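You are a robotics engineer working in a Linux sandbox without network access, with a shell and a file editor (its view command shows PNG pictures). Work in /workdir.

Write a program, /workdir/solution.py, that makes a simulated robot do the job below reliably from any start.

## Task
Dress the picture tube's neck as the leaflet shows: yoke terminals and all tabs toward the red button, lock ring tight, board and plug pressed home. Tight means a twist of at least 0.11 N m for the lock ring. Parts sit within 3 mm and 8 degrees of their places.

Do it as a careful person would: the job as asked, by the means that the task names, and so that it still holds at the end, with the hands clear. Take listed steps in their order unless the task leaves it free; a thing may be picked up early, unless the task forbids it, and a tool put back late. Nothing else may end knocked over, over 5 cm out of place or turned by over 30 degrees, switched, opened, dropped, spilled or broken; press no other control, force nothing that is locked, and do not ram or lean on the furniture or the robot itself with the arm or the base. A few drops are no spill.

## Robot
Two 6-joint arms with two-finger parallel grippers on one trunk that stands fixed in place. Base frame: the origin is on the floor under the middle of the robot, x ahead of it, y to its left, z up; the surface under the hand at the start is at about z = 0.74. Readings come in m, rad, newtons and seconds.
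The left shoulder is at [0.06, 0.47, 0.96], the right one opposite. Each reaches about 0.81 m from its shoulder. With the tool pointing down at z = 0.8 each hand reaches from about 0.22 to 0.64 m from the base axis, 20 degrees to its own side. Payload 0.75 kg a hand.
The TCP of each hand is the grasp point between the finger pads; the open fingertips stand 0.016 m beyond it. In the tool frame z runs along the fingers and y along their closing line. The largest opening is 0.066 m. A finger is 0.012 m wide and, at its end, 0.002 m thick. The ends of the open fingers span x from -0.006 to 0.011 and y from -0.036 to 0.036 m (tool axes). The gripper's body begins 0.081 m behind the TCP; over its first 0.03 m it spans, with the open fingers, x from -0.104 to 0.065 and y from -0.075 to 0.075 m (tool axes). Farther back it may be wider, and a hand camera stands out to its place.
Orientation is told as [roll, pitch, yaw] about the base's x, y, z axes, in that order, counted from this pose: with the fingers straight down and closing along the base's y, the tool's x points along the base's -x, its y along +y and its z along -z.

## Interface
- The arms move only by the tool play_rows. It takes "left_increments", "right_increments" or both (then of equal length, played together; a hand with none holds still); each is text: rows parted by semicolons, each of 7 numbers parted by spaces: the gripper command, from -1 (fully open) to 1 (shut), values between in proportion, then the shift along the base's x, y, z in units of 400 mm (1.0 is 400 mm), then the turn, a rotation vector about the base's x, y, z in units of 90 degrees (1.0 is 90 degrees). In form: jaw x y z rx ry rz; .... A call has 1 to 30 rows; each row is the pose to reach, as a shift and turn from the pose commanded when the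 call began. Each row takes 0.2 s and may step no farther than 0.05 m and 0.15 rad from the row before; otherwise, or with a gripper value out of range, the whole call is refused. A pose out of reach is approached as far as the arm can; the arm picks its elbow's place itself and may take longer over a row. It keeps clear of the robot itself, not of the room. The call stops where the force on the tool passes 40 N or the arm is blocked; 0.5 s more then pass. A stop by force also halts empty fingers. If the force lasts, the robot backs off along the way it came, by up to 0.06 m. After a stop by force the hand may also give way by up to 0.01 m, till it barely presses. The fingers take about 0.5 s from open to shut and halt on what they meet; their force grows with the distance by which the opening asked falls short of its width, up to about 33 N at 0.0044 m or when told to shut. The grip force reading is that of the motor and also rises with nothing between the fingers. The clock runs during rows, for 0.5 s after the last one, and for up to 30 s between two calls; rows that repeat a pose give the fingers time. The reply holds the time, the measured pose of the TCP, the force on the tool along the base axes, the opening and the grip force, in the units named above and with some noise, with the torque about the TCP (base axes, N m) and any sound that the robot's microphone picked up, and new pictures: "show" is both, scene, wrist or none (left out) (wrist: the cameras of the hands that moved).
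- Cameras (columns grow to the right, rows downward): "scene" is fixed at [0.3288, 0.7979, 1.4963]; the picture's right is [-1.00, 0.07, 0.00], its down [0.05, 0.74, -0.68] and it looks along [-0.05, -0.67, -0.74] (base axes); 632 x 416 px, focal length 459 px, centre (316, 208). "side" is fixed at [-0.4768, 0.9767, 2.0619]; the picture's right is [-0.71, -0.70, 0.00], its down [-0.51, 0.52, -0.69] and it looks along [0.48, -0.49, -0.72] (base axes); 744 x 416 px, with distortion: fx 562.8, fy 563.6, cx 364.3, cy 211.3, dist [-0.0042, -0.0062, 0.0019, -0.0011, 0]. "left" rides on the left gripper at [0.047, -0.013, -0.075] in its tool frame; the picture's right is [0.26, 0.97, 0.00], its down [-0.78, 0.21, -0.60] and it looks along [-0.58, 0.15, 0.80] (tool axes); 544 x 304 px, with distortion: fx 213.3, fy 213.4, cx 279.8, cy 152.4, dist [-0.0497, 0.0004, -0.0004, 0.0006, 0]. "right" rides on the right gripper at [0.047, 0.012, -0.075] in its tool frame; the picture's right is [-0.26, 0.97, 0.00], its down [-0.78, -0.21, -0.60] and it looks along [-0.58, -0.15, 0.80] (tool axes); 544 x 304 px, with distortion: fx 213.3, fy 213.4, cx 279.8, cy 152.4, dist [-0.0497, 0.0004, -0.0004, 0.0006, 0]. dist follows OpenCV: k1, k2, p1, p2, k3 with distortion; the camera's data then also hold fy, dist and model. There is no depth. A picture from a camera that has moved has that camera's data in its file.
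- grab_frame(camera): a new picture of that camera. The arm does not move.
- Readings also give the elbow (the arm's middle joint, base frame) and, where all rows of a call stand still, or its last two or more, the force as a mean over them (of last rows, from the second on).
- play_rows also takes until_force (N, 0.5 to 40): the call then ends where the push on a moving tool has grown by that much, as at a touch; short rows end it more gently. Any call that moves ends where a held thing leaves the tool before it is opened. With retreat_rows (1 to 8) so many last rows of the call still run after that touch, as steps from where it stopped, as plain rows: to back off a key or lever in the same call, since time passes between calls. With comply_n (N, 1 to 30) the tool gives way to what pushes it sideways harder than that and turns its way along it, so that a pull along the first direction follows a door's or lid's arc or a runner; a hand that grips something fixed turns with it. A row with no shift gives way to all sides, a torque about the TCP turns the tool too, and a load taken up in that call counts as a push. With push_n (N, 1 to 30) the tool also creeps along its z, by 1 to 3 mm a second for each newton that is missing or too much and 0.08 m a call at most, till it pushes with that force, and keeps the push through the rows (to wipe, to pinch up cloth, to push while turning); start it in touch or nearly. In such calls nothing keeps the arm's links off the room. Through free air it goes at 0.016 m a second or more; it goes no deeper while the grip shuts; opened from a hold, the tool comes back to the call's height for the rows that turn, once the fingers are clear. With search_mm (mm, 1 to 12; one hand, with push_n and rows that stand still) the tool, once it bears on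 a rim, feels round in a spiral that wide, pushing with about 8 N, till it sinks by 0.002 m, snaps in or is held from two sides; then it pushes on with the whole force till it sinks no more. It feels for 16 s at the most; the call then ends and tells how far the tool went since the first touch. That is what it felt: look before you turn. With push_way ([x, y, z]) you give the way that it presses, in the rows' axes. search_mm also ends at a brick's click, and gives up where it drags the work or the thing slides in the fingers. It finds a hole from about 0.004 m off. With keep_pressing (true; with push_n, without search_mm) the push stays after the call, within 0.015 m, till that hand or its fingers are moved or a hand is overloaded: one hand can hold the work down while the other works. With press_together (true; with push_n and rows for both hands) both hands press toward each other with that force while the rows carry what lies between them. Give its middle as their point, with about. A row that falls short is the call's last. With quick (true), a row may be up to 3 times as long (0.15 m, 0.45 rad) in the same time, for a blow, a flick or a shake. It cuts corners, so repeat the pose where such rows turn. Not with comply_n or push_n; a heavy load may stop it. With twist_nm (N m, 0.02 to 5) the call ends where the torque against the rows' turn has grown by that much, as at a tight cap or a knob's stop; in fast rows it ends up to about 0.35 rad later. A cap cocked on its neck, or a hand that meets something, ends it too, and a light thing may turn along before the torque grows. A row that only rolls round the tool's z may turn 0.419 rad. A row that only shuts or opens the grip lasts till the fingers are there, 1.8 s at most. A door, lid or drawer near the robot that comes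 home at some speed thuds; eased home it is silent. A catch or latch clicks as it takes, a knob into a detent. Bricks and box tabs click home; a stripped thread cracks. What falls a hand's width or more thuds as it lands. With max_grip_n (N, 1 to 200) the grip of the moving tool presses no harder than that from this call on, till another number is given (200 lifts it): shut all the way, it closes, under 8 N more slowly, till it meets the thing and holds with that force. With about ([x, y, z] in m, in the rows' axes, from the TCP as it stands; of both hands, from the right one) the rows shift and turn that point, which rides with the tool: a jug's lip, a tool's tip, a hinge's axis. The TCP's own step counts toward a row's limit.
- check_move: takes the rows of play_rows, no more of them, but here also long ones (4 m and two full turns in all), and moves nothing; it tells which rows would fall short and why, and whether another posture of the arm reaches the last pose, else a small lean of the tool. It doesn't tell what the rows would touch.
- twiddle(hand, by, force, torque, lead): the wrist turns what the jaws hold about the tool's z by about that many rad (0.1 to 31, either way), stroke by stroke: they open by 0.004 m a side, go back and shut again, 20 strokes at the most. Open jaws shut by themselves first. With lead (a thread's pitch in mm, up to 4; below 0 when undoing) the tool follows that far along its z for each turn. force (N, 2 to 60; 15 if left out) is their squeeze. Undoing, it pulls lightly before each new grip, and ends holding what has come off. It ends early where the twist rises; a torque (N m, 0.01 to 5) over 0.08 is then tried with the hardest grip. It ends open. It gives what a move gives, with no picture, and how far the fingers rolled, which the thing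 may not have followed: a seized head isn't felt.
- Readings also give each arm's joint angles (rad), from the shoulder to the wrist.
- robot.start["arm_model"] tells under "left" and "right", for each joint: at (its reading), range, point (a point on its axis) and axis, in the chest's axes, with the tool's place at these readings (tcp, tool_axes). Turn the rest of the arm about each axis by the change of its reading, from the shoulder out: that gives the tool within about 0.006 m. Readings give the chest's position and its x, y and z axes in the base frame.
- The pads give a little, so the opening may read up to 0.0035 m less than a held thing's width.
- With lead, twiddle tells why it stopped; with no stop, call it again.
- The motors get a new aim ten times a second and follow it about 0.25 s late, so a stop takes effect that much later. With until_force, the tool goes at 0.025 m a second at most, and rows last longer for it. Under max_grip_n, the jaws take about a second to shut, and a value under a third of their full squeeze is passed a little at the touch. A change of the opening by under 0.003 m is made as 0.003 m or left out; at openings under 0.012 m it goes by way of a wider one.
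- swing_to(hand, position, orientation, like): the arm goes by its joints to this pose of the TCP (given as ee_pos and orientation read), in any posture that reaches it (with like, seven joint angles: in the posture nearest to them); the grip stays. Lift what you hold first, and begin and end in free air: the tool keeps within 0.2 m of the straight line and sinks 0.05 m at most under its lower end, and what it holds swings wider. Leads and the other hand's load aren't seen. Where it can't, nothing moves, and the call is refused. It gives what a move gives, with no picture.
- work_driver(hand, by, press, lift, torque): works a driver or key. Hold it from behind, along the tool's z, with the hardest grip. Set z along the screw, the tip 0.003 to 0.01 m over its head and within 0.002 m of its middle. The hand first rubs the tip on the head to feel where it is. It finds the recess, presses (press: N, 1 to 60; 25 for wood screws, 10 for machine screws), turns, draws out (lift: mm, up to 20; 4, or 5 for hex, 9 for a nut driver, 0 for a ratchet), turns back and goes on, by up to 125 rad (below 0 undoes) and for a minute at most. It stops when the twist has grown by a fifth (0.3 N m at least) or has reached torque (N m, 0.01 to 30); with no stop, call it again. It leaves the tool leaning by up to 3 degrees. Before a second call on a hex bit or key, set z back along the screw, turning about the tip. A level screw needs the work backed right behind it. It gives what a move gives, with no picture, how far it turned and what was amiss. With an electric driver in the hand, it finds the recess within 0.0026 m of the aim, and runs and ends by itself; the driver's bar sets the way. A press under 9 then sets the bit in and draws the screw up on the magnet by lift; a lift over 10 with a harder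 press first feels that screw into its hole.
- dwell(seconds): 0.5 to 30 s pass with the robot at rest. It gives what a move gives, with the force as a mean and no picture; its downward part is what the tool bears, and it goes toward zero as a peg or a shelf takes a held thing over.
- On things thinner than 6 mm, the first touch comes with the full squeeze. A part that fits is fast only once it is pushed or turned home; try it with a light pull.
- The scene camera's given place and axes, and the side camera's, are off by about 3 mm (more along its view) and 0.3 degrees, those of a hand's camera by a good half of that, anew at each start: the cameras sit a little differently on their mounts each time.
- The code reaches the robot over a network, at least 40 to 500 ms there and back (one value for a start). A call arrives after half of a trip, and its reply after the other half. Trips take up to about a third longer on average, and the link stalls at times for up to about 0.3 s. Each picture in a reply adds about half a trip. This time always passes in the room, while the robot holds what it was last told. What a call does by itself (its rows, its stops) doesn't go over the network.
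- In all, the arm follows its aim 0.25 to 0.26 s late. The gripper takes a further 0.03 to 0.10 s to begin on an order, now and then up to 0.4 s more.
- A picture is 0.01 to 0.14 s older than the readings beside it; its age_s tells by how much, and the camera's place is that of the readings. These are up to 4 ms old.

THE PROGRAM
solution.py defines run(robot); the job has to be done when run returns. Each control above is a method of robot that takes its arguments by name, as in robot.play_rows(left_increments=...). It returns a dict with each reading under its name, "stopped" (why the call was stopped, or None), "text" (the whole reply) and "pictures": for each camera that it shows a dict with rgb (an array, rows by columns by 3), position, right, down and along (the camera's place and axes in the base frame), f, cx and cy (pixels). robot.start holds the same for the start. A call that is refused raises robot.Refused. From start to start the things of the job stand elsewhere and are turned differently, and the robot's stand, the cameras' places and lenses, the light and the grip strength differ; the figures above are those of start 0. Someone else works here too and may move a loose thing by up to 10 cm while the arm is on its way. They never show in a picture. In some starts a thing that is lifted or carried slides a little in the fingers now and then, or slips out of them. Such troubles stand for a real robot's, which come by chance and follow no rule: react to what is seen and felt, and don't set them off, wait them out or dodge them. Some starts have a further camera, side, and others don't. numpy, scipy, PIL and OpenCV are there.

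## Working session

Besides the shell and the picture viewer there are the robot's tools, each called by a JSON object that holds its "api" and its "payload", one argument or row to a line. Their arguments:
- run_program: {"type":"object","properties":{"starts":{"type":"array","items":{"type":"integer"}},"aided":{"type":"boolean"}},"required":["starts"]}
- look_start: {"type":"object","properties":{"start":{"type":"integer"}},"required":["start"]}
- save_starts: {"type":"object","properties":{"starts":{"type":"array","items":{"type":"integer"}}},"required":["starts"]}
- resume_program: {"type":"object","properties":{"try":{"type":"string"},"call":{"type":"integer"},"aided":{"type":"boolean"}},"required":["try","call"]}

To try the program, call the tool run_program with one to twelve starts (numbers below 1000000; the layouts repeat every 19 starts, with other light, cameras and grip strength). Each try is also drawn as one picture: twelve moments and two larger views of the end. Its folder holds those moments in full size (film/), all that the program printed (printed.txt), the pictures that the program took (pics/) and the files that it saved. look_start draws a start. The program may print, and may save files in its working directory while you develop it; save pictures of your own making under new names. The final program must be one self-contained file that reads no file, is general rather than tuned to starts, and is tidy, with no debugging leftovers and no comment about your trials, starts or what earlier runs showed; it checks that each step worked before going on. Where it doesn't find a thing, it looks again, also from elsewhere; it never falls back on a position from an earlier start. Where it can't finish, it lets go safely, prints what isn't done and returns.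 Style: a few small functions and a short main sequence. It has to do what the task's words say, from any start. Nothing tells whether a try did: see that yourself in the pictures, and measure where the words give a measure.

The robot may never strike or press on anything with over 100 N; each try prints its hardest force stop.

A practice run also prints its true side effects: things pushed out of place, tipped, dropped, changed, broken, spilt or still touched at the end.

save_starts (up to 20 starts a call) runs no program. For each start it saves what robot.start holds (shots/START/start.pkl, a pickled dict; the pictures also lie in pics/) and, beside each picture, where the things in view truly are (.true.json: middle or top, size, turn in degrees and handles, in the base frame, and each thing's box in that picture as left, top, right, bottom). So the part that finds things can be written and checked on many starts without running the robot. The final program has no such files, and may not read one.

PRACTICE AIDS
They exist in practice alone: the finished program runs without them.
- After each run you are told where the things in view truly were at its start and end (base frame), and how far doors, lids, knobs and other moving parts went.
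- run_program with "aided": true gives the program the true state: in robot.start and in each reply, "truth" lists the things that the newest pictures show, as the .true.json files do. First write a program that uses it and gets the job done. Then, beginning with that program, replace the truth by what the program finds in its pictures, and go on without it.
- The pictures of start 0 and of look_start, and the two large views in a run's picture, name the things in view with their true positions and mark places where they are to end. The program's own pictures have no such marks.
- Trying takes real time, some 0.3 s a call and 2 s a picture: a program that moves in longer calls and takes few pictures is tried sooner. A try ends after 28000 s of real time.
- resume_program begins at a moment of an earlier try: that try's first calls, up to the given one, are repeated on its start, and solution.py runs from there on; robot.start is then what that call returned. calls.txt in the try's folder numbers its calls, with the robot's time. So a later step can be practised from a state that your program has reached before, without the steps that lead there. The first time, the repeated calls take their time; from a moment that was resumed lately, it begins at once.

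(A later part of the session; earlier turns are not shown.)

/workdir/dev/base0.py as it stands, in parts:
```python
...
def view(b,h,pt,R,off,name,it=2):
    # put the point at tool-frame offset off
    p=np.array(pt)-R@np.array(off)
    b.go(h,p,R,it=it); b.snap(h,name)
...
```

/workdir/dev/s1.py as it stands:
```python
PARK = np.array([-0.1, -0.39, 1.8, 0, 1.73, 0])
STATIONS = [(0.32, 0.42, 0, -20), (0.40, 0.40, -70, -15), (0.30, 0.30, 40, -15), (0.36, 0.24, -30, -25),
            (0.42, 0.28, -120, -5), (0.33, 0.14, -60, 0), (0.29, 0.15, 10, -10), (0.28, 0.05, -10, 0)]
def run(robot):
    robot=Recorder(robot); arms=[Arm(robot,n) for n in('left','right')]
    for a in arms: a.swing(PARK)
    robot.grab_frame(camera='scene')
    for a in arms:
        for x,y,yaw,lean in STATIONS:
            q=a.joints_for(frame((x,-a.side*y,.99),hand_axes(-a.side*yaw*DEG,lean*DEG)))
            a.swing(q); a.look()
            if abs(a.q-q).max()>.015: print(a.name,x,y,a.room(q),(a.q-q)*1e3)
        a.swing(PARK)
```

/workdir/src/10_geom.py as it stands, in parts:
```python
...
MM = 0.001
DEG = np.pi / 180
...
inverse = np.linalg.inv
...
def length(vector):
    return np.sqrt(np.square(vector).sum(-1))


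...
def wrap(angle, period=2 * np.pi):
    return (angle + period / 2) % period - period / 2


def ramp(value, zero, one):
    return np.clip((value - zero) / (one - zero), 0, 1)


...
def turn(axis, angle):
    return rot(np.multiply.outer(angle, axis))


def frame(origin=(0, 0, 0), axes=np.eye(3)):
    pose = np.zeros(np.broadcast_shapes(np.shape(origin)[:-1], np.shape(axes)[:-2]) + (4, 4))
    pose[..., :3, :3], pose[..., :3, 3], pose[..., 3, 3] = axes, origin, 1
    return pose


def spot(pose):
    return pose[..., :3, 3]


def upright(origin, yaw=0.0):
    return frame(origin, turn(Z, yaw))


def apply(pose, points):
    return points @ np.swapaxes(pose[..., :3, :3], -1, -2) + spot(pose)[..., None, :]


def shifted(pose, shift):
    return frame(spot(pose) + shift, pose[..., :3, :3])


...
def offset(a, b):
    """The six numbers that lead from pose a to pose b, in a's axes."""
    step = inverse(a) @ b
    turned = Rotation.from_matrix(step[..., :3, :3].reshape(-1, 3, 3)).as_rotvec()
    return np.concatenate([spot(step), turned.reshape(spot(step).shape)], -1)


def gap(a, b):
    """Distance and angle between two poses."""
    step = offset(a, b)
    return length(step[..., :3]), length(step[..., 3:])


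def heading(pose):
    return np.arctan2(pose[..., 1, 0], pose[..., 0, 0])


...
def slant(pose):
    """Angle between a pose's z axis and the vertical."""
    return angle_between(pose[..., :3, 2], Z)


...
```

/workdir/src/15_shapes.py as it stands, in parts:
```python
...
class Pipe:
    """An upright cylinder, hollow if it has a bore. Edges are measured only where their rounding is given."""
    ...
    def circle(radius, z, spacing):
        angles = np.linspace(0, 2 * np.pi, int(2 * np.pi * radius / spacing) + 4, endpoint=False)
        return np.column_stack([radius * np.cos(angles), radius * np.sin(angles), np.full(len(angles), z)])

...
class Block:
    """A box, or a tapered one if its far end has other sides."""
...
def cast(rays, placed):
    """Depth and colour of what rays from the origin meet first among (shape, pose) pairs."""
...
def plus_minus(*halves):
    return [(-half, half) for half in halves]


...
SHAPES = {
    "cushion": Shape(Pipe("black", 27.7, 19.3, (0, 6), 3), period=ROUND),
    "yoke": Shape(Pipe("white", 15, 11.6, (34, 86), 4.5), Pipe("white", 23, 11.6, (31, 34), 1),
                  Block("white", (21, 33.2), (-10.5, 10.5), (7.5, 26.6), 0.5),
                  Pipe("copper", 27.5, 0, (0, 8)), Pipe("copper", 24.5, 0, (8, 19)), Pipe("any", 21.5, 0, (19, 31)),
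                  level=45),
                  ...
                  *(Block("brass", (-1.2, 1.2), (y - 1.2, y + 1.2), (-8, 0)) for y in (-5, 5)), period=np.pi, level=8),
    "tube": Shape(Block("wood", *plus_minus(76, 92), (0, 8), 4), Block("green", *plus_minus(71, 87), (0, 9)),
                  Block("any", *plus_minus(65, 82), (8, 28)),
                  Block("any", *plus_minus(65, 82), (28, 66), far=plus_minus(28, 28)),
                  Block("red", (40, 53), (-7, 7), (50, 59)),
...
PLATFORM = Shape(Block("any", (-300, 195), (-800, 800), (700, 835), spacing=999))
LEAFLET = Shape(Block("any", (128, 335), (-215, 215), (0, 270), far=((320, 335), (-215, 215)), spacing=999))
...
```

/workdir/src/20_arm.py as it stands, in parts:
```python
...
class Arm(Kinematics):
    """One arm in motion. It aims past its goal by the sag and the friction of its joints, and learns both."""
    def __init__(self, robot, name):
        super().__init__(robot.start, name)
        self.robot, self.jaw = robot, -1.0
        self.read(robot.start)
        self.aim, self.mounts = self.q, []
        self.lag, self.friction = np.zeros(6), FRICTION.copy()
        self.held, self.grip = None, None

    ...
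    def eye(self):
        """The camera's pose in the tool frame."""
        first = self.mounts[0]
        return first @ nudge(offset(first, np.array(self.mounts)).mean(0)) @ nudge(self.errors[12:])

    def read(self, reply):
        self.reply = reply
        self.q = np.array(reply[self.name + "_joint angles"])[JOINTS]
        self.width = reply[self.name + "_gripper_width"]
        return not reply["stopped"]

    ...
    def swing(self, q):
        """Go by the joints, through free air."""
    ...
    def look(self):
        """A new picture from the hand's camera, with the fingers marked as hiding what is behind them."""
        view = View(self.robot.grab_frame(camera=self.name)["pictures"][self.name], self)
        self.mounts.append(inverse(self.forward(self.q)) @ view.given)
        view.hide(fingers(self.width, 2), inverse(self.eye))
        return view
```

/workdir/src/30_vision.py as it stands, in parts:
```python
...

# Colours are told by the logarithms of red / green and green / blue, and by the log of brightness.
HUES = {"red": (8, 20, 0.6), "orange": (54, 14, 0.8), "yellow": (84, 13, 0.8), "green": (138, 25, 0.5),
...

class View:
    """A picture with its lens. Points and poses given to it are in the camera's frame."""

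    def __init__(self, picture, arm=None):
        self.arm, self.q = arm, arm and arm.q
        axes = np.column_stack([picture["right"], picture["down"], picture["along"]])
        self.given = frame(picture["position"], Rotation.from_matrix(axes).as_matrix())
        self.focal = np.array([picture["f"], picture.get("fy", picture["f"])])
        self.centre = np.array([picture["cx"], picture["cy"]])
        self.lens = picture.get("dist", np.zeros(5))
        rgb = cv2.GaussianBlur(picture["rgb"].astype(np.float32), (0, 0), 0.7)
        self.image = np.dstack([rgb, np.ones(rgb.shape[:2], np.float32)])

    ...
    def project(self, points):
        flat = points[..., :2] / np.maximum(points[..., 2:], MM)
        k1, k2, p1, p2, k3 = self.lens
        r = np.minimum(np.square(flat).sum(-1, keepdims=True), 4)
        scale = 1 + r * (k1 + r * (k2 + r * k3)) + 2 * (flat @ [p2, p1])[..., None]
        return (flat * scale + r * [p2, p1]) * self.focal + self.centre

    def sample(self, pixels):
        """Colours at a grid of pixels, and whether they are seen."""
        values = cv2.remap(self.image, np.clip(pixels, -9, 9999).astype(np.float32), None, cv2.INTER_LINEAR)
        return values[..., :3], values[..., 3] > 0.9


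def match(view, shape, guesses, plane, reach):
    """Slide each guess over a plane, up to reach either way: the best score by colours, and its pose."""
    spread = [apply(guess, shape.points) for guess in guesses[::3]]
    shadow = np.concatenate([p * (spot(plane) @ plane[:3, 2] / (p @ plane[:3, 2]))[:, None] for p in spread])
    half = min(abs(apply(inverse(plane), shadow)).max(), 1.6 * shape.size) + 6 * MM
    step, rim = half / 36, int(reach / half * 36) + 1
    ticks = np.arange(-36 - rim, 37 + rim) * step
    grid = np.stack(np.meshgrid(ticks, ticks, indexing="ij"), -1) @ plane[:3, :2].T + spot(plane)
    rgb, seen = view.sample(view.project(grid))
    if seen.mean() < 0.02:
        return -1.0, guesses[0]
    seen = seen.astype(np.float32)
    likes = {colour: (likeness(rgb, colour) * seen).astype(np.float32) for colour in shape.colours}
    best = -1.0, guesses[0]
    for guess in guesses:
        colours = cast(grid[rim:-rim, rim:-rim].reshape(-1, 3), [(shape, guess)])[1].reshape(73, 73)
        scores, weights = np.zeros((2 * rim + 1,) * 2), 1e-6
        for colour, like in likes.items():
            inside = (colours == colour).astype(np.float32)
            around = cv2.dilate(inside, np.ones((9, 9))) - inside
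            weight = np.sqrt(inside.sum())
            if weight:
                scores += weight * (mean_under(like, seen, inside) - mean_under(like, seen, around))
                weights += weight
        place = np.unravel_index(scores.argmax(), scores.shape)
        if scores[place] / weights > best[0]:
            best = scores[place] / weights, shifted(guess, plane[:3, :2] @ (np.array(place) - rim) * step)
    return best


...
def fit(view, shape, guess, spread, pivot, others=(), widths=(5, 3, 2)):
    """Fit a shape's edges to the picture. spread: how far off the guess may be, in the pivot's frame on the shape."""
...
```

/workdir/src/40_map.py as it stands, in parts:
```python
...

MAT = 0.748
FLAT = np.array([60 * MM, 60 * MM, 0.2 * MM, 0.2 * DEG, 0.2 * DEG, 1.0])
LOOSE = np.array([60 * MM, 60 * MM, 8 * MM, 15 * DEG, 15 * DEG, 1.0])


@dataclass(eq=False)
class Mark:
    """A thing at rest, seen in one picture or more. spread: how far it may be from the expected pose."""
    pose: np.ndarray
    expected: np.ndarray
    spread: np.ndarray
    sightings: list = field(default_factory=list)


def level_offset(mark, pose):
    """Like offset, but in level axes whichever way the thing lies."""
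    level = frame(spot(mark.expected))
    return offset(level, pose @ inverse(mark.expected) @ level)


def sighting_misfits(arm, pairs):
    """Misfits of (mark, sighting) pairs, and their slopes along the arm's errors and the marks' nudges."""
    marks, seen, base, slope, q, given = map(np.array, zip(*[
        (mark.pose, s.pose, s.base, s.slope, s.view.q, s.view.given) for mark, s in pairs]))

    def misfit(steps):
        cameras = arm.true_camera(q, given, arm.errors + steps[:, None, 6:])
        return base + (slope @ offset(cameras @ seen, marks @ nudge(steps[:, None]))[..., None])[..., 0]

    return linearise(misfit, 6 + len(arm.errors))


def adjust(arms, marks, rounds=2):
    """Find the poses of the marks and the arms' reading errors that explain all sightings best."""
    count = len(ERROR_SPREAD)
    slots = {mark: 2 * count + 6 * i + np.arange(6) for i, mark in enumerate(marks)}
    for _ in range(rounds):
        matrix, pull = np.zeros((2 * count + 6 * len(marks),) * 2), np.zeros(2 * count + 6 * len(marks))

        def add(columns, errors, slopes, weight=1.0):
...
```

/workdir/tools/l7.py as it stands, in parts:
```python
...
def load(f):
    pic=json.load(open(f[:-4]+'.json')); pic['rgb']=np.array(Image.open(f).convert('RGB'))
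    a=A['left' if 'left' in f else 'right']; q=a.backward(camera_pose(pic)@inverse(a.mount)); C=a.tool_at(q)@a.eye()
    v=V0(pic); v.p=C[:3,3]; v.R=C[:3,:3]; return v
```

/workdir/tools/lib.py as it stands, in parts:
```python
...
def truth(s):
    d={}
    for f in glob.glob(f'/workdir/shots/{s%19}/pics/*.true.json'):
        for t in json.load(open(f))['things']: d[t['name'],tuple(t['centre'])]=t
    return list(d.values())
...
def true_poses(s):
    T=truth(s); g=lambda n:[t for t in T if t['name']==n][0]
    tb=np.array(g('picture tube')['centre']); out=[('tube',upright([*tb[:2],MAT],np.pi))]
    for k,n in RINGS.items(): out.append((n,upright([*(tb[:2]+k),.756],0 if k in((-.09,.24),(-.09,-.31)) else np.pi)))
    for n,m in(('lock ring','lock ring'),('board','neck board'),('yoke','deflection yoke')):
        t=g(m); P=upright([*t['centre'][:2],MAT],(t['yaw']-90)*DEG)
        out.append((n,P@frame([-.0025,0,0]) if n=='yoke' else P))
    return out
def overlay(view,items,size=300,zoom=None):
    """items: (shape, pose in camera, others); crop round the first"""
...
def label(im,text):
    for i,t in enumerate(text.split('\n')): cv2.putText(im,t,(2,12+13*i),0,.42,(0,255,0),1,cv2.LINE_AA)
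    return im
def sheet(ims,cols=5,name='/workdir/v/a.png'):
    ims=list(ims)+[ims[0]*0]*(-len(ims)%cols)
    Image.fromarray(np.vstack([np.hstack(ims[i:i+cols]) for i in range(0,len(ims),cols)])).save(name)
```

View /workdir/v/a.png

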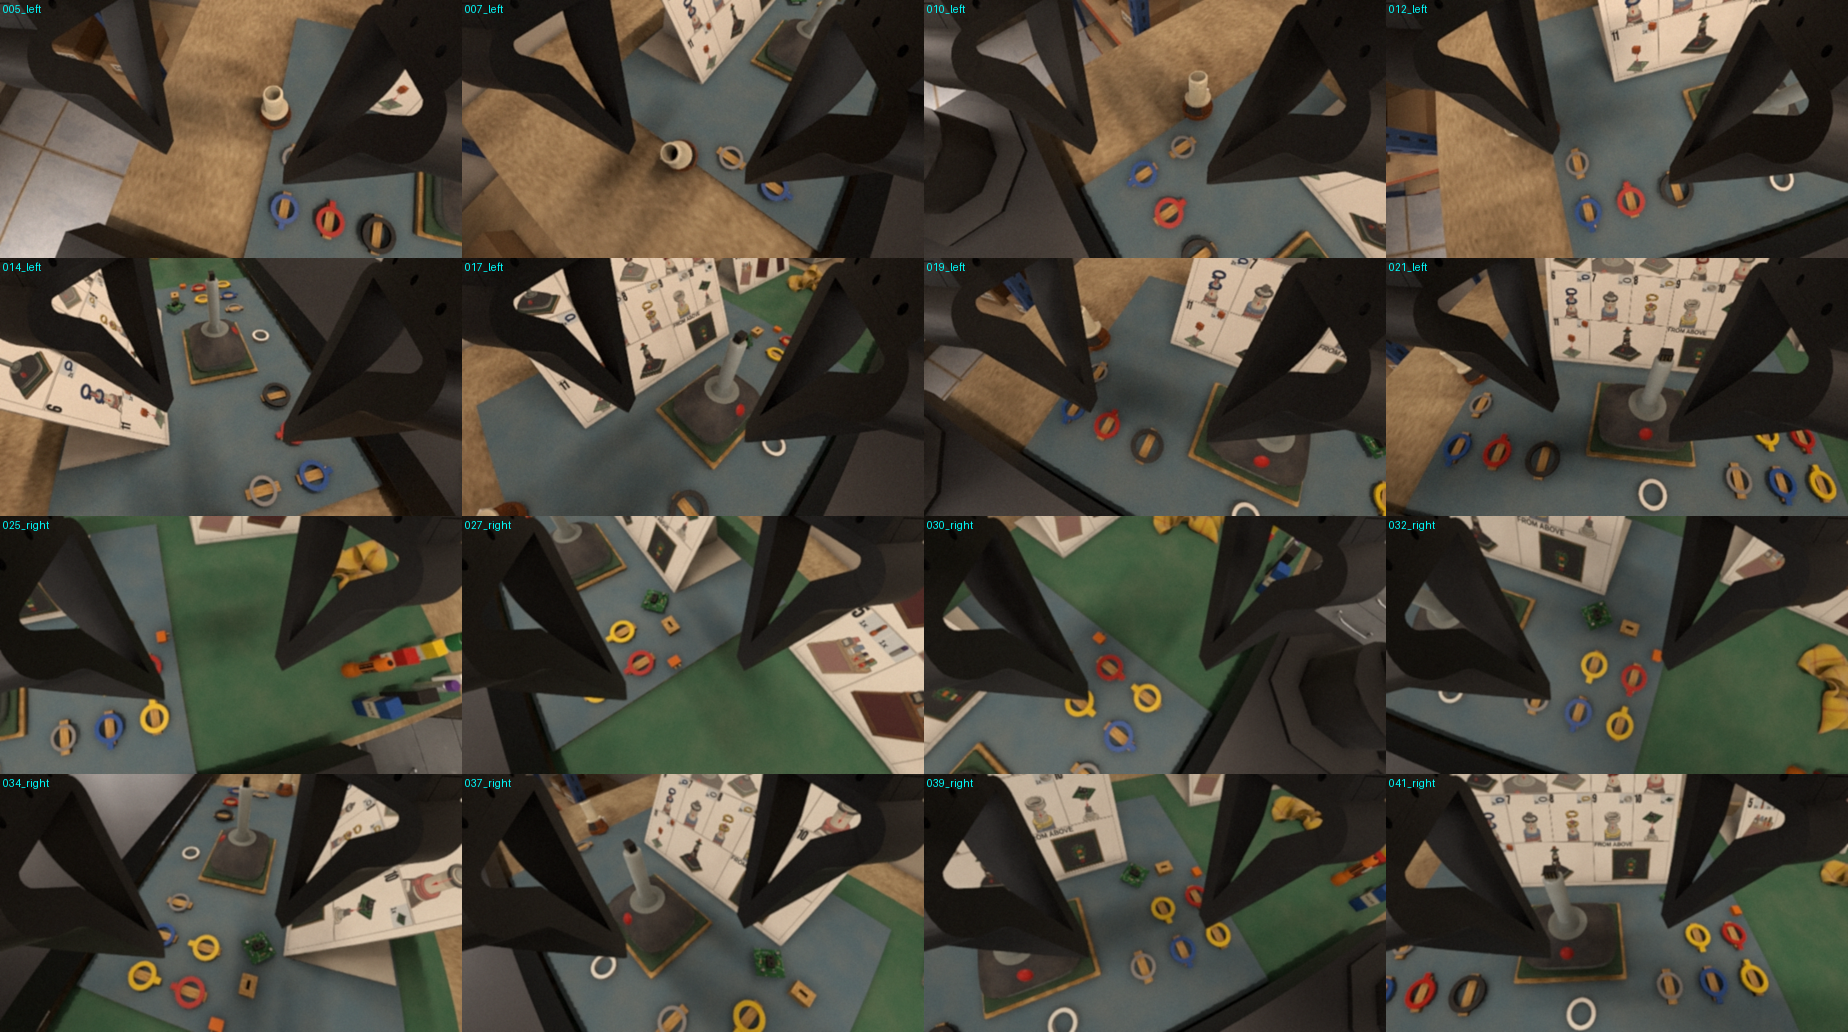

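```bash
cd /workdir; python3 - <<'EOF'
p='/workdir/src/40_map.py'; s=open(p).read()
a=s.index('MAT = '); b=s.index('def level_offset')
s=s[:a]+'''MAT = 0.748
LEVELS = MAT + np.array([0, 8, -8]) * MM  # the job board, the rests on it, the table beside it
FLAT = np.array([60 * MM, 60 * MM, 0.2 * MM, 0.2 * DEG, 0.2 * DEG, 1.0])
LOOSE = np.array([60 * MM, 60 * MM, 8 * MM, 15 * DEG, 15 * DEG, 1.0])


def lying(name):
    """How a thing lies on a spot at the origin."""
    return frame((-8 * MM, 0, 6 * MM), turn(Y, np.pi / 2)) if name == "plug" else frame()


@dataclass(eq=False)
class Mark:
    """A thing at rest, seen in one picture or more. spread: how far it may be from the expected pose."""
    name: str
    pose: np.ndarray
    expected: np.ndarray
    spread: np.ndarray
    sightings: list = field(default_factory=list)

    @property
    def shape(self):
        return SHAPES[self.name]

    @property
    def middle(self):
        return spot(self.pose @ frame(self.shape.level * Z))

    def lay_flat(self):
        """Take the thing to lie flat from now on, if it nearly does on one of the known levels."""
        foot = self.pose @ inverse(lying(self.name))
        if self.name == "plug" and foot[2, 2] < 0:
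            return
        level = LEVELS[abs(LEVELS - foot[2, 3]).argmin()]
        if abs(level - foot[2, 3]) < 2.5 * MM and slant(foot) < 6 * DEG:
            self.expected, self.spread = upright([*foot[:2, 3], level], heading(foot)) @ lying(self.name), FLAT


'''+s[b:]
s=s.replace('''        if self.name == "plug" and foot[2, 2] < 0:
            return
''','')
open(p,'w').write(s)
p='/workdir/src/30_vision.py'; s=open(p).read()
s=s.replace('''    best = -1.0, guesses[0]
    for guess in guesses:
''','''    best = -1.0, guesses[0]
    for i, guess in enumerate(guesses):
        if i > 1 and best[0] < 0.12:
            break
''').replace('''        if scores[place] / weights > best[0]:
            best = scores[place] / weights, shifted(guess, plane[:3, :2] @ (np.array(place) - rim) * step)
''','''        score = scores[place] / weights + 0.02 * (i == 0)
        if score > best[0]:
            best = score, shifted(guess, plane[:3, :2] @ (np.array(place) - rim) * step)
''')
open(p,'w').write(s)
EOF
cat > src/50_bench.py <<'EOF'


# ---------------------------------------------------------------- the bench

ORDER = ["cushion", "yoke", "red ring", "red ring", "spacer", "blue ring", "blue ring", "spacer",
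         "yellow ring", "yellow ring", "lock ring", "board", "plug"]
ON_RESTS = {"cushion", "red ring", "blue ring", "yellow ring", "spacer"}
TILE = 0.1
TILES = np.array(list(itertools.product(np.arange(0.23, 0.6, TILE), np.arange(-0.55, 0.7, TILE), [MAT])))


class Bench:
    """What stands where, as far as the cameras have shown it."""

    def __init__(self, robot):
        self.robot = robot
        self.arms = [Arm(robot, name) for name in ("left", "right")]
        self.marks, self.loose, self.stack = [], [], []
        self.fixtures = [(PLATFORM, frame())]
        self.rough = True

    @property
    def tube(self):
        return next((mark for mark in self.stack + self.loose if mark.name == "tube"), None)

    def missing(self):
        found = [mark.name for mark in self.loose + self.stack] + [arm.held for arm in self.arms]
        return [name for name in SHAPES if found.count(name) < (["tube"] + ORDER).count(name)]

    def standing(self, without=None):
        """Shapes and poses of all that stands on the table."""
        things = [(mark.shape, mark.pose) for mark in self.loose + self.stack if mark is not without]
        return things + self.fixtures + ([(LEAFLET, frame(spot(self.tube.pose)))] if self.tube else [])

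    def scenery(self, view, without=None):
        """The same in a camera's frame, with what its hand holds."""
        camera, arm = inverse(view.pose), view.arm
        held = [(SHAPES[arm.held], inverse(arm.eye) @ arm.grip)] if arm and arm.held else []
        return [(shape, camera @ pose) for shape, pose in self.standing(without)] + held

    def add(self, group, name, pose, spread, sightings=()):
        mark = Mark(name, pose, pose, spread, [s for s in sightings if s.view.arm])
        self.marks.append(mark)
        group.append(mark)
        return mark

    def update(self):
        self.marks = [mark for mark in self.marks if mark.sightings or mark in self.loose + self.stack]
        adjust(self.arms, self.marks, 4 if self.rough else 2)
        for mark in self.loose:
            if mark.spread is LOOSE and len(mark.sightings) > 2 and not self.rough:
                mark.lay_flat()

    def slide(self, view, name, pose, reach):
        """The best score by colours for a thing near a pose, however it is turned, and where that is."""
        shape, camera = SHAPES[name], inverse(view.pose)
        plane = frame(spot(pose @ frame(shape.level * Z)))
        period = 2 * np.pi if name == "plug" else shape.period
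        yaws = np.arange(0, period + 1e-6, 20 * DEG)[:-1 if period else None]
        score, found = match(view, shape, camera @ plane @ upright(0 * Z, yaws) @ inverse(plane) @ pose, camera @ plane, reach)
        return score, view.pose @ found

    def measure(self, view, name, pose, others, flat):
        """Fit a thing that stands near a pose to a picture."""
        spread = [4 * MM, 4 * MM, 2 * MM, 2 * DEG, 2 * DEG, 10 * DEG] if flat else \
            [4 * MM, 4 * MM, 8 * MM, 8 * DEG, 8 * DEG, 10 * DEG]
        level = inverse(pose) @ frame(spot(pose @ frame(SHAPES[name].level * Z)))
        sighting = fit(view, SHAPES[name], inverse(view.pose) @ pose, spread, level, others)
        return sighting if sighting and sighting.share > 0.5 else None

    def observe(self, view):
        """Take in a picture: measure the things in it anew, and look for those that are missing or have moved."""
        for mark in self.loose + self.stack:
            others = self.scenery(view, mark)
            seen = share_seen(view, mark.shape, mark.pose, others)
            if seen < 0.55 or not view.arm:
                continue
            if mark in self.stack:
                mark.sightings += filter(None, [self.measure(view, mark.name, mark.pose, others, True)])
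                continue
            score, pose = self.slide(view, mark.name, mark.pose, 45 * MM if self.rough else 8 * MM)
            flat = mark.spread is FLAT and not self.rough
            sighting = self.measure(view, mark.name, pose, others, flat) if score > 0.2 else None
            distance, angle = gap(mark.pose, pose)
            if sighting and angle < 30 * DEG and (self.rough or distance < 6 * MM):
                mark.sightings.append(sighting)
            elif seen > 0.9 and (sighting or score < 0.15 and not self.rough):
                self.loose.remove(mark)
        self.update()
        if self.missing():
            self.discover(view)

    def discover(self, view):
        """Search a whole picture for the missing things."""
        finds = []
        for name in self.missing() if self.tube else ["tube"]:
            for tile in TILES:
                if not view.arm or length(tile - spot(view.pose)) < 0.43:
                    pose = frame(tile + 8 * MM * Z * (name in ON_RESTS)) @ lying(name)
                    finds.append((*self.slide(view, name, pose, TILE / 2), name))
        for score, pose, name in sorted(finds, key=lambda find: -find[0]):
            if score < 0.25 or name not in self.missing():
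                continue
            shape, others = SHAPES[name], self.scenery(view)
            score, pose = self.slide(view, name, pose, 8 * MM)
            taken = any(length((mark.middle - spot(pose))[:2]) < 0.6 * (mark.shape.radius + shape.radius)
                        for mark in self.loose + self.stack)
            if score > LEAST_SCORE.get(name, 0.45) and not taken and share_seen(view, shape, pose, others) > 0.8:
                if sighting := self.measure(view, name, pose, others, False):
                    flat = self.rough and name not in ("yoke", "plug")
                    self.add(self.loose, name, pose, FLAT if flat else LOOSE, [sighting])
        self.update()
LEAST_SCORE = {"tube": 0.25}
EOF
cat >> src/30_vision.py <<'EOF'


def share_seen(view, shape, pose, others):
    """How much of a shape, posed in the base frame, is near enough, in the picture and not behind other things."""
    points = apply(inverse(view.pose) @ pose, shape.points[::1 + len(shape.points) // 60])
    if view.arm and length(points).min() > 0.38:
        return 0.0
    return np.mean(view.sample(view.project(points)[None])[1][0] & (cast(points, others)[0] > 0.97))
EOF
cat >> tools/lib.py <<'EOF'
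def records(d):
    out=[]
    with open(f'/workdir/runs/{d}/rec.pkl','rb') as f:
        while True:
            try: n,k,r=pickle.load(f)
            except (EOFError,pickle.UnpicklingError): return out
            out.append((n,k,r))
def decoded(r): return {**r,'pictures':{c:{**p,'rgb':cv2.imdecode(p['rgb'],1)} for c,p in r['pictures'].items()}}
class Replay:
    class Refused(Exception): pass
    class End(Exception): pass
    def __init__(s,d): s.R=records(d); s.start=decoded(s.R[0][2]); s.n=0
    def __getattr__(s,name):
        def call(**k):
            s.n+=1
            if s.n>=len(s.R) or s.R[s.n][0]!=name: raise s.End(f'call {s.n} {name}')
            if isinstance(s.R[s.n][2],str): raise s.Refused(s.R[s.n][2])
            return decoded(s.R[s.n][2])
        return call
def compare(bench,s):
    TP=true_poses(s); t=[x for x in truth(s) if 'plug' in x['name']][0]; TP.append(('plug',upright(t['centre'],t['yaw']*DEG)))
    shift=spot(bench.tube.pose)-spot(TP[0][1]) if bench.tube else 0*Z; print(' tube shift',shift*1e3,'missing',bench.missing()); 
    T=bench.tube.pose@inverse(TP[0][1]) if bench.tube else np.eye(4)
    for m in bench.loose+bench.stack:
        P=min([T@P for n,P in TP if n==m.name],key=lambda P:length(spot(P)-spot(m.pose)))
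        if m.name=='plug': o=np.r_[(spot(m.pose@frame(4*MM*Z))-spot(P))*1e3,slant(m.pose)/DEG-t['tilt'],m.pose[2,1]/DEG,wrap(np.arctan2(m.pose[1,1],m.pose[0,1])-t['yaw']*DEG,np.pi)/DEG]
        else: o=offset(P,m.pose)*[1e3,1e3,1e3,57,57,57]; o[5]=wrap(o[5],m.shape.period*57.3) if m.shape.period else 0
        if length(o[:3])>1.5 or length(o[3:])>3 or len(m.sightings)<2 or os.environ.get('ALL'): print(f'   {m.name:12s} n={len(m.sightings)}',o.round(1),'flat' if m.spread is FLAT else 'loose')
EOF
cat > tools/t3.py <<'EOF'
from lib import *
exec(open('/workdir/dev/s1.py').read().split('def run')[0])
for s in map(int,sys.argv[1:]):
    robot=Replay(f'011_start{s}'); b=Bench(robot); t0=time.time()
    for a in b.arms: a.swing(PARK)
    V=[View(robot.grab_frame()['pictures']['scene'])]
    for a in b.arms:
        for st in STATIONS: a.swing(PARK); V.append(a.look())
        a.swing(PARK)
    for i,v in enumerate(V):
        old=list(b.loose); b.observe(v)
        print(i,'+',[(m.name,spot(m.pose)[:2].round(2).tolist()) for m in b.loose if m not in old],'-',[m.name for m in old if m not in b.loose]) if old!=b.loose else 0
    print('start',s,time.time()-t0); compare(b,s)
EOF
cd tools; python3 t3.py 6 0
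```

```text
0 + [('tube', [0.39, -0.02])] - []
1 + [('red ring', [0.28, 0.25]), ('blue ring', [0.28, 0.32]), ('yoke', [0.44, 0.37]), ('cushion', [0.27, 0.17])] - []
3 + [('lock ring', [0.36, 0.31])] - []
8 + [('spacer', [0.27, -0.16])] - []
9 + [('blue ring', [0.29, -0.23]), ('plug', [0.44, -0.33])] - []
10 + [('red ring', [0.36, -0.31]), ('yellow ring', [0.36, -0.24]), ('board', [0.45, -0.21])] - []
11 + [('yellow ring', [0.28, -0.31]), ('plug', [0.43, -0.34])] - ['plug']
start 6 27.413438320159912
 tube shift [-5.98 -2.4   0.11] missing ['spacer']
   yoke         n=3 [ -5.4 -10.1  -0.5 -13.    7.9  -0.4] loose
   lock ring    n=3 [-294.4 -195.6    0.     0.1    0.1    0. ] flat
   board        n=5 [-1.3 -1.  -0.2 -0.  -0.1 -1.5] flat
   plug         n=1 [ 5.8  2.5 -5.6 -3.7  7.8 81.7] loose
4 + [('tube', [0.42, 0.15])] - []
6 + [('lock ring', [0.43, 0.01])] - []
7 + [('blue ring', [0.33, -0.09])] - []
8 + [('spacer', [0.33, -0.01])] - []
9 + [('plug', [0.32, -0.53])] - []
12 + [('red ring', [0.42, -0.16]), ('board', [0.51, -0.04])] - []
13 + [('yellow ring', [0.42, -0.08])] - []
14 + [('yellow ring', [0.34, -0.16])] - []
start 0 41.979408979415894
 tube shift [ 4.41 -1.55  0.07] missing ['cushion', 'yoke', 'red ring', 'blue ring', 'spacer']
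   blue ring    n=4 [ 1.5  0.3  0.1  0.  -0.1 -0.6] flat
   spacer       n=4 [ 1.4  0.8  0.1 -0.  -0.2  0. ] flat
   plug         n=1 [ -47.2 -383.4    3.3   -7.8   -7.9   76.3] loose
   red ring     n=4 [ 2.5  0.8  0.1  0.  -0.1 -0.3] flat
   board        n=2 [ 3.2  2.9 -0.1 -0.1 -0.1 -2.2] flat
   yellow ring  n=4 [ 1.9  1.2  0.   0.1 -0.  -0.7] flat
   yellow ring  n=3 [-2.  -0.4  0.2 -0.   0.1  0. ] flat
```

```bash
cd /workdir; cat > tools/t4.py <<'EOF'
from lib import *
exec(open('/workdir/dev/s1.py').read().split('def run')[0])
def load(s):
    robot=Replay(f'011_start{s}'); b=Bench(robot)
    for a in b.arms: a.swing(PARK)
    V=[View(robot.grab_frame()['pictures']['scene'])]
    for a in b.arms:
        for st in STATIONS: a.swing(PARK); V.append(a.look())
        a.swing(PARK)
    if os.path.exists(f'/workdir/v/c{s}.pkl'):
        for a,e in zip(b.arms,pickle.load(open(f'/workdir/v/c{s}.pkl','rb'))): a.errors=e
    for n,P in true_poses(s):
        m=b.add(b.loose,n,P,FLAT.copy()); m.spread[:2]=(3 if n=='yoke' else .3)*MM
        if n=='tube': m.spread[5]=.001
        if n=='yoke' and s==6: m.spread=LOOSE
    return b,V
if __name__=='__main__':
  for s in map(int,sys.argv[1:]):
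    b,V=load(s)
    for it in range(2):
        for m in b.marks: m.sightings=[]
        for v in V[1:]:
            for m in b.loose:
                oth=b.scenery(v,m)
                if share_seen(v,m.shape,m.pose,oth)<.6 or (it==0 and m.name in('tube','yoke')): continue
                sc,p=b.slide(v,m.name,m.pose,.035) if it==0 else (1,m.pose)
                f=sc>.35 and b.measure(v,m.name,p,oth,it>0)
                if f: m.sightings.append(f)
            if it==0: adjust(b.arms,b.marks,4)
        adjust(b.arms,b.marks,4)
    print(s,[len(m.sightings) for m in b.marks],[(a.errors[:12]*1e3).round() for a in b.arms])
    for a in b.arms:
        pr=[(m,x) for m in b.marks for x in m.sightings if x.view.arm is a]; print('  chi',np.percentile(np.square(sighting_misfits(a,pr)[0]).sum(1),[50,90,100]))
    pickle.dump([a.errors for a in b.arms],open(f'/workdir/v/c{s}.pkl','wb'))
EOF
cd tools; (python3 t4.py 0 2 4 6 > /tmp/a.txt & python3 t4.py 9 11 12 18 > /tmp/b.txt; wait; cat /tmp/a.txt /tmp/b.txt)
cat > t5.py <<'EOF'
from t4 import *
from collections import defaultdict
for s in (0,2,4,6,9,11,12,18):
    b,V=load(s); D=defaultdict(list)
    for v in V:
        for m in b.loose:
            oth=b.scenery(v,m); P=inverse(v.pose)@m.pose
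            if share_seen(v,m.shape,m.pose,oth)<.6: continue
            c=lambda r,z:Pipe.circle(r*MM,z*MM,4*MM)
            pts={'spacer':[('spacer',c(18,3))],'lock ring':[('lock',c(18,12))],'cushion':[('cush',c(23.5,6))],'tube':[('disc',c(25,68)),('funnel',c(45,55)),('neck',c(11.3,130)),('pad',np.array([[66,82,9],[-66,82,9],[66,-82,9],[-66,-82,9]])*MM),('mat',c(135,0))],'yoke':[('sleeve',c(15,60))]}.get(m.name,[])
            for n,p in pts:
                p=apply(P,p); rgb,seen=v.sample(v.project(p)[None]); ok=seen[0]&(cast(p,oth+[(m.shape,P)]*(n!='funnel'))[0]>.98)
                if n=='funnel': ok&=length(p)<length(spot(P@frame(.055*Z)))
                if ok.sum(): r,g,bb=np.log(rgb[0][ok]+6).T; D[n,v.arm and v.arm.name].append(np.median(np.c_[r-g-.12,g-bb-.12,(r+g+bb)/3],0))
    for cam in(None,'left','right'):
        print(s,str(cam)[:2],' '.join(f'{n} {np.median(x,0)[0]:+.2f},{np.median(x,0)[1]:+.2f},{np.min(x,0)[2]:.1f}-{np.max(x,0)[2]:.1f}|' for (n,c),x in sorted(D.items(),key=lambda k:k[0][0]) if c==cam))
EOF
python3 t5.py
```

```text
0 [6, 1, 4, 2, 2, 4, 4, 5, 5, 5, 4, 1, 3] [array([-8.,  2., -5., 25.,  1., 36., -4., -1.,  0., -1., -0., -2.]), array([  9.,   8.,  -4., -16., -30., -45.,   1.,  -1.,   2.,  -6.,  -1.,   2.])]
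  chi [1.24 3.14 4.94]
  chi [ 1.21  3.13 34.68]
2 [4, 4, 5, 4, 4, 4, 5, 5, 4, 6, 2, 6, 3] [array([ 11.,   5.,   2., -33.,  37., -40.,  -1.,   0.,   0.,   8.,  -2.,  -1.]), array([  5.,   2.,   3., -12.,  18.,  37.,   1.,   0.,   2.,   5.,   1.,  -0.])]
  chi [0.93 3.99 6.45]
  chi [ 1.74  4.44 17.24]
4 [5, 5, 3, 1, 1, 4, 4, 4, 3, 4, 3, 4, 3] [array([ -9.,   1.,  -7.,  32.,  26.,  34., -12.,  -2.,  -3.,   1.,   2.,  -6.]), array([ -3.,  -6.,   8.,  15., -17.,  43.,  -5.,   1.,   0.,  -1.,  -1.,  -2.])]
  chi [ 2.39  7.86 11.41]
  chi [ 1.88  4.43 12.01]
6 [5, 4, 5, 4, 4, 5, 5, 4, 6, 4, 3, 5, 3] [array([-16.,   2.,   4.,  52.,   1.,   8.,  -3.,   0.,   1.,   4.,   3.,   1.]), array([ -4.,  -7.,   3.,  20.,  40., -33.,   7.,   1.,   1.,  10.,  -0.,  -3.])]
  chi [ 1.85 12.45 16.98]
  chi [ 1.92  6.7  12.28]
9 [5, 3, 5, 4, 4, 4, 5, 4, 6, 3, 4, 5, 7] [array([ 12.,   7.,  -2., -30., -25., -45.,  -6.,  -1.,   1.,  -5.,   1.,   0.]), array([-1.,  1.,  4., 13., -1., 59.,  5.,  1., -1.,  2.,  1., -1.])]
  chi [ 2.23  5.66 17.7 ]
  chi [ 2.63  5.83 69.65]
11 [5, 1, 5, 5, 4, 3, 3, 4, 6, 5, 5, 6, 4] [array([  9.,   7.,   5., -32.,   4., -14.,   5.,   1.,   1.,   3.,  -1.,   2.]), array([-13.,  -6.,  -8.,  38., -18.,  28.,   2.,  -1.,  -1.,  -7.,  -0.,  -4.])]
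  chi [ 1.67  4.39 11.19]
  chi [ 1.83  3.92 15.17]
12 [5, 3, 5, 4, 6, 5, 5, 4, 3, 4, 5, 4, 6] [array([ 20.,  15.,  -6., -76., -12., -17.,  -0.,  -1.,  -1.,  -2.,  -4.,  -0.]), array([ 14.,   2.,  -8., -37., -30.,  29.,   0.,  -1.,  -2.,  -8.,   1.,  -4.])]
  chi [ 1.48  4.99 10.92]
  chi [2.45 6.35 9.24]
18 [6, 3, 5, 4, 4, 4, 5, 4, 5, 3, 6, 4, 5] [array([-28.,   1.,   1.,  88.,  -0.,  -1.,   0.,  -0.,   0.,   2.,   2.,  -1.]), array([ 19.,   7.,  -7., -56.,  15., -15.,   3.,  -1.,  -1.,   2.,   2.,  -4.])]
  chi [ 2.03  7.94 35.77]
  chi [ 2.07 11.58 35.33]
0 No cush -0.04,-0.01,4.0-4.0| disc -0.06,+0.01,4.3-4.3| funnel -0.01,-0.01,4.3-4.3| mat -0.19,-0.07,4.6-4.6| neck -0.07,-0.08,3.6-3.6| pad +0.13,+0.39,4.5-4.5| sleeve -0.02,+0.08,4.9-4.9| spacer -0.04,-0.03,3.2-4.8|
0 le cush -0.02,+0.00,4.0-4.3| disc -0.07,+0.04,4.6-4.9| funnel -0.01,-0.00,4.2-4.3| lock -0.06,+0.00,5.3-5.4| mat -0.21,-0.07,4.7-4.9| neck -0.13,-0.05,4.8-4.9| pad -0.15,+0.30,4.0-4.4| sleeve -0.03,+0.08,5.0-5.2| spacer -0.04,-0.01,4.7-5.1|
0 ri disc -0.11,+0.02,4.9-4.9| funnel -0.02,+0.01,4.4-4.4| lock -0.10,-0.02,5.3-5.3| mat -0.22,-0.07,4.8-4.8| neck -0.13,-0.03,4.8-4.8| pad -0.07,+0.44,4.2-4.2| spacer -0.07,-0.02,4.8-5.0|
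2 No cush +0.01,-0.01,4.0-4.0| disc -0.03,+0.02,4.8-4.8| funnel +0.05,+0.01,4.1-4.1| lock -0.01,-0.00,5.2-5.2| mat -0.16,-0.08,4.7-4.7| neck -0.03,+0.01,4.6-4.6| pad +0.18,+0.38,4.5-4.5| sleeve +0.10,+0.18,4.5-4.5| spacer +0.01,-0.01,4.7-4.8|
2 le cush +0.00,-0.03,3.7-4.1| disc -0.06,-0.01,4.5-4.7| funnel +0.01,-0.03,3.8-4.1| lock -0.04,-0.03,5.2-5.2| mat -0.19,-0.11,4.5-4.6| neck -0.11,-0.07,4.5-4.7| pad -0.16,+0.25,3.7-4.1| sleeve +0.01,+0.06,4.8-4.9| spacer -0.02,-0.05,4.4-4.8|
2 ri disc -0.06,-0.02,4.8-4.8| funnel +0.02,-0.01,4.2-4.2| lock -0.04,-0.04,5.2-5.2| mat -0.18,-0.11,4.6-4.6| neck -0.08,-0.04,4.7-4.7| pad -0.03,+0.39,4.0-4.0| spacer -0.02,-0.05,4.5-4.9|
4 No cush +0.00,-0.00,3.8-3.8| disc -0.04,+0.01,4.6-4.6| funnel +0.04,+0.02,4.1-4.1| lock -0.03,-0.01,4.8-4.8| mat -0.16,-0.08,4.5-4.5| neck -0.04,+0.00,5.0-5.0| pad +0.13,+0.30,4.2-4.2| sleeve +0.01,+0.09,4.8-4.8| spacer +0.00,+0.00,4.4-4.6|
4 le cush -0.01,-0.02,3.6-4.0| disc -0.08,-0.01,4.3-4.6| funnel +0.01,-0.02,3.8-4.0| lock -0.04,-0.02,5.1-5.1| mat -0.21,-0.11,4.3-4.5| neck -0.10,-0.04,4.6-4.7| pad -0.22,+0.25,3.9-4.0| sleeve -0.01,+0.08,4.6-5.1| spacer -0.03,-0.04,4.6-4.8|
4 ri lock -0.02,-0.04,5.1-5.1| spacer -0.00,-0.05,4.6-4.6|
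6 No cush +0.02,-0.06,3.9-3.9| disc -0.01,-0.03,4.3-4.3| funnel +0.04,-0.04,4.2-4.2| lock -0.01,-0.05,4.4-4.4| mat -0.17,-0.13,4.6-4.6| neck -0.07,-0.07,4.6-4.6| pad +0.20,+0.32,4.6-4.6| sleeve +0.04,+0.08,4.9-4.9| spacer +0.01,-0.02,4.5-4.6|
6 le cush +0.01,+0.01,3.5-4.1| disc -0.05,+0.02,4.6-4.7| funnel +0.03,+0.02,3.9-4.2| lock -0.01,+0.01,5.3-5.3| mat -0.18,-0.08,4.5-4.7| neck -0.08,-0.02,4.7-4.7| pad -0.10,+0.34,3.7-4.2| sleeve +0.03,+0.13,5.0-5.1| spacer -0.01,-0.01,4.7-4.9|
6 ri cush -0.01,-0.01,3.9-3.9| disc -0.07,+0.01,4.5-4.7| funnel +0.02,+0.01,3.8-4.2| lock -0.04,-0.01,5.3-5.3| mat -0.19,-0.09,4.5-4.6| neck -0.08,-0.00,4.6-4.7| pad -0.05,+0.37,3.8-4.2| spacer -0.02,-0.03,4.6-4.8|
9 No cush -0.05,-0.06,3.9-3.9| disc -0.08,-0.03,4.7-4.7| funnel -0.01,-0.04,4.2-4.2| lock -0.06,-0.05,5.0-5.0| mat -0.22,-0.14,4.7-4.7| neck -0.10,-0.08,4.7-4.7| pad +0.15,+0.35,4.6-4.6| sleeve -0.01,+0.07,4.8-4.8| spacer -0.05,-0.06,4.7-4.7|
9 le cush -0.07,-0.07,3.6-4.1| disc -0.12,-0.05,4.7-4.9| funnel -0.05,-0.07,4.0-4.2| lock -0.08,-0.07,5.4-5.4| mat -0.26,-0.16,4.6-4.7| neck -0.15,-0.10,4.6-4.7| pad -0.20,+0.24,3.9-4.0| sleeve -0.04,+0.05,4.5-4.7| spacer -0.08,-0.10,4.6-4.9|
9 ri cush -0.09,-0.10,4.3-4.3| disc -0.10,-0.06,4.9-5.1| funnel -0.03,-0.06,4.0-4.5| lock -0.12,-0.08,5.4-5.5| mat -0.24,-0.16,4.8-4.9| neck -0.12,-0.07,4.9-5.0| pad -0.15,+0.24,4.1-4.5| spacer -0.06,-0.09,4.9-5.1|
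11 No disc -0.09,-0.02,4.6-4.6| funnel -0.02,-0.02,4.2-4.2| lock -0.09,-0.03,4.8-4.8| mat -0.23,-0.12,4.7-4.7| neck -0.11,-0.02,4.8-4.8| pad +0.13,+0.32,4.8-4.8| sleeve -0.05,+0.08,4.9-4.9| spacer -0.03,+0.01,4.6-4.6|
11 le cush -0.05,-0.04,4.1-4.2| disc -0.11,-0.02,4.4-4.9| funnel -0.03,-0.03,4.0-4.2| lock -0.09,-0.05,5.4-5.4| mat -0.24,-0.12,4.6-4.7| neck -0.11,-0.02,4.4-4.7| pad -0.25,+0.24,4.1-4.2| sleeve -0.02,+0.10,4.8-5.1| spacer -0.06,-0.05,4.8-4.9|
11 ri disc -0.08,-0.00,4.7-4.7| funnel +0.01,-0.00,4.1-4.1| lock -0.05,-0.02,5.1-5.5| mat -0.19,-0.10,4.7-4.7| pad -0.20,+0.24,4.3-4.3| spacer -0.04,-0.05,5.0-5.1|
12 No cush -0.08,-0.08,4.1-4.1| disc -0.06,-0.02,4.6-4.6| funnel +0.01,-0.05,4.1-4.1| lock -0.08,-0.07,4.6-4.6| mat -0.20,-0.12,4.6-4.6| neck -0.13,-0.10,4.6-4.6| pad +0.12,+0.22,4.6-4.6| sleeve -0.01,+0.05,4.7-4.7| spacer -0.03,-0.05,4.5-4.6|
12 le cush +0.03,+0.00,3.7-4.1| disc -0.04,+0.02,4.6-4.6| funnel +0.04,+0.00,4.1-4.1| mat -0.15,-0.08,4.6-4.6| neck -0.09,-0.05,4.6-4.6| pad -0.01,+0.35,4.0-4.0| sleeve +0.02,+0.08,4.5-4.8| spacer +0.01,-0.02,4.2-4.9|
12 ri cush +0.02,-0.06,4.0-4.0| disc -0.04,-0.05,4.5-4.8| funnel +0.04,-0.06,3.7-4.2| lock -0.01,-0.06,5.2-5.5| mat -0.17,-0.15,4.7-4.7| neck -0.06,-0.07,4.4-4.9| pad -0.15,+0.22,4.0-4.2| sleeve +0.02,+0.03,4.9-4.9| spacer +0.00,-0.08,4.8-5.0|
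18 No cush -0.04,-0.06,4.1-4.1| disc -0.02,-0.02,4.6-4.6| funnel +0.04,-0.02,3.9-3.9| lock -0.06,-0.06,4.6-4.6| mat -0.17,-0.12,4.6-4.6| neck -0.03,-0.02,4.4-4.4| pad +0.17,+0.35,4.5-4.5| sleeve +0.07,+0.10,4.7-4.7| spacer -0.01,-0.04,4.5-4.6|
18 le cush +0.04,+0.02,3.6-4.2| disc -0.02,+0.03,4.6-4.9| funnel +0.06,+0.03,3.9-4.2| mat -0.16,-0.07,4.6-4.7| neck -0.06,-0.03,4.6-4.7| pad -0.06,+0.36,3.8-4.1| sleeve +0.05,+0.13,4.5-4.7| spacer +0.02,-0.01,4.6-4.9|
18 ri cush +0.02,+0.02,4.0-4.0| disc -0.04,+0.03,4.6-4.8| funnel +0.05,+0.02,3.7-4.2| lock -0.02,-0.00,5.2-5.4| mat -0.17,-0.07,4.6-4.6| neck -0.05,+0.02,4.6-4.7| pad -0.09,+0.36,3.8-4.1| spacer -0.00,-0.01,4.7-4.8|
```

```bash
cd /workdir; python3 - <<'EOF'
p='/workdir/src/30_vision.py'; s=open(p).read()
a=s.index('# Colours are told'); b=s.index('class View')
s=s[:a]+'''# Colours are told by the logarithms of red / green, of green / blue and of the brightness.
# Hues: angle, its spread, least strength. Greys: least and most brightness, least red / green, most strength.
HUES = {"red": (8, 20, 0.6), "orange": (54, 14, 0.8), "yellow": (84, 13, 0.8), "green": (135, 25, 0.5),
        "blue": (-132, 25, 0.42), "wood": (66, 20, 0.4), "brass": (70, 20, 0.45), "copper": (38, 20, 0.3),
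        "felt": (115, 30, 0.25)}
GREYS = {"black": (0, 4.25, -0.1, 0.15), "dark": (0, 4.0, -1, 0.3), "slate": (3.4, 4.45, -0.09, 0.15),
         "grey": (3.9, 5.15, -0.09, 0.15), "glass": (4.35, 6, -0.13, 0.17), "cream": (4.4, 6, -0.07, 0.26),
         "white": (4.4, 6, -0.1, 0.2)}
MAT_COLOUR = np.array([90, 95, 92]) * np.exp([0.04, 0.09, 0.08])
EDGE_NOISE = 0.6


def tones(rgb):
    red, green, blue = np.moveaxis(np.log(rgb + 6), -1, 0)
    return red - green - 0.12, green - blue - 0.12, (red + green + blue) / 3


def likeness(rgb, colour):
    """How well colours match a named one, from 0 to 1."""
    a, b, light = tones(rgb)
    if colour in HUES:
        hue, spread, least = HUES[colour]
        off = abs(wrap(np.arctan2(b, a) - hue * DEG)) / DEG
        return ramp(off, spread * 1.4, spread * 0.7) * ramp(np.hypot(a, b), least * 0.75, least * 1.15)
    if colour in GREYS:
        low, high, warm, most = GREYS[colour]
        bright = ramp(light, 4.3, 5.25) if colour == "white" else ramp(np.minimum(light - low, high - light), -0.15, 0.15)
        return bright * ramp(a, warm - 0.035, warm + 0.035) * ramp(np.hypot(a, b), most + 0.05, most - 0.05)
    return 0 * light


def balanced(rgb, samples):
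    """A picture scaled so that the job board has its usual colour. samples: the board's pixels in this camera so far."""
    pixels = rgb[::9, ::9].reshape(-1, 3)
    a, b, light = tones(pixels)
    samples.append(pixels[(abs(a + 0.21) < 0.11) & (abs(b + 0.11) < 0.12) & (abs(light - 4.65) < 0.45)])
    pixels = np.concatenate(samples[:12])
    return rgb * (MAT_COLOUR / np.median(pixels, 0)).astype(np.float32) if len(pixels) > 50 else rgb


'''+s[b:]
s=s.replace('MAT_COLOUR = np.array([90, 95, 92]) * np.exp([0.04, 0.09, 0.08])','MAT_COLOUR = np.array([96, 102, 98])')
s=s.replace('''        rgb = cv2.GaussianBlur(picture["rgb"].astype(np.float32), (0, 0), 0.7)
''','''        rgb = balanced(cv2.GaussianBlur(picture["rgb"].astype(np.float32), (0, 0), 0.7), arm.tints if arm else [])
        self.likes = functools.cache(lambda colour: likeness(self.image[..., :3], colour) * (self.image[..., 3] > 0.9))
''').replace('''        self.likes = functools.cache(lambda colour: likeness(self.image[..., :3], colour) * (self.image[..., 3] > 0.9))
''','')
open(p,'w').write(s)
p='/workdir/src/20_arm.py'; s=open(p).read()
s=s.replace('self.aim, self.mounts = self.q, []','self.aim, self.mounts, self.tints = self.q, [], []'); open(p,'w').write(s)
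p='/workdir/src/15_shapes.py'; s=open(p).read()
s=s.replace('Pipe("white", 15,','Pipe("cream", 15,').replace('Pipe("white", 23,','Pipe("cream", 23,').replace('Block("white", (21, 33.2)','Block("cream", (21, 33.2)')
s=s.replace('''Block("green", *plus_minus(71, 87), (0, 9)),
                  Block("any", *plus_minus(65, 82), (8, 28)),
                  Block("any", *plus_minus(65, 82), (28, 66), far=plus_minus(28, 28)),''','''Block("felt", *plus_minus(71, 87), (0, 9)),
                  Block("slate", *plus_minus(58, 74), (8, 32)),
                  Block("slate", *plus_minus(58, 74), (32, 66), far=plus_minus(28, 28)),''')
open(p,'w').write(s)
EOF
cd tools; python3 -c "
from lib import *
print(tones(MAT_COLOUR.astype(float)))"
cat > t6.py <<'EOF'
from t4 import *
ims=[]
for s in (0,2,6,12):
    b,V=load(s); m=b.loose[0]; k=0
    for v in V:
        oth=b.scenery(v,m); P=inverse(v.pose)@m.pose; sn=share_seen(v,m.shape,m.pose,oth)
        if (sn<.8 and v.arm) or k>2: continue
        k+=1; sc,p=b.slide(v,'tube',m.pose,.02); f=b.measure(v,'tube',p,oth,True)
        im=overlay(v,[(m.shape,P,oth)]); 
        c=v.project(apply(P,m.shape.points)); lo,hi=c.min(0),c.max(0); mid=(lo+hi)/2; half=(hi-lo).max()*.62
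        g=np.stack(np.meshgrid(np.linspace(half,-half,300),np.linspace(half,-half,300)),-1)+mid
        rgb,seen=v.sample(g); L=np.dstack([likeness(rgb,'glass'),likeness(rgb,'felt'),likeness(rgb,'slate')])+likeness(rgb,'red')[...,None]+likeness(rgb,'wood')[...,None]*[1,1,0]
        ims+=[label(im,f'{s} {sn:.2f} {sc:.2f} {gap(p,m.pose)[0]*1e3:.0f}mm {gap(p,m.pose)[1]/DEG:.0f} {f.share if f else 0:.2f}'),(np.clip(L,0,1)*255).astype(np.uint8)]
sheet(ims,6)
EOF
python3 t6.py
```

```text
(np.float64(-0.17715841383994924), np.float64(-0.08225967201715256), np.float64(4.650498313183287))
```

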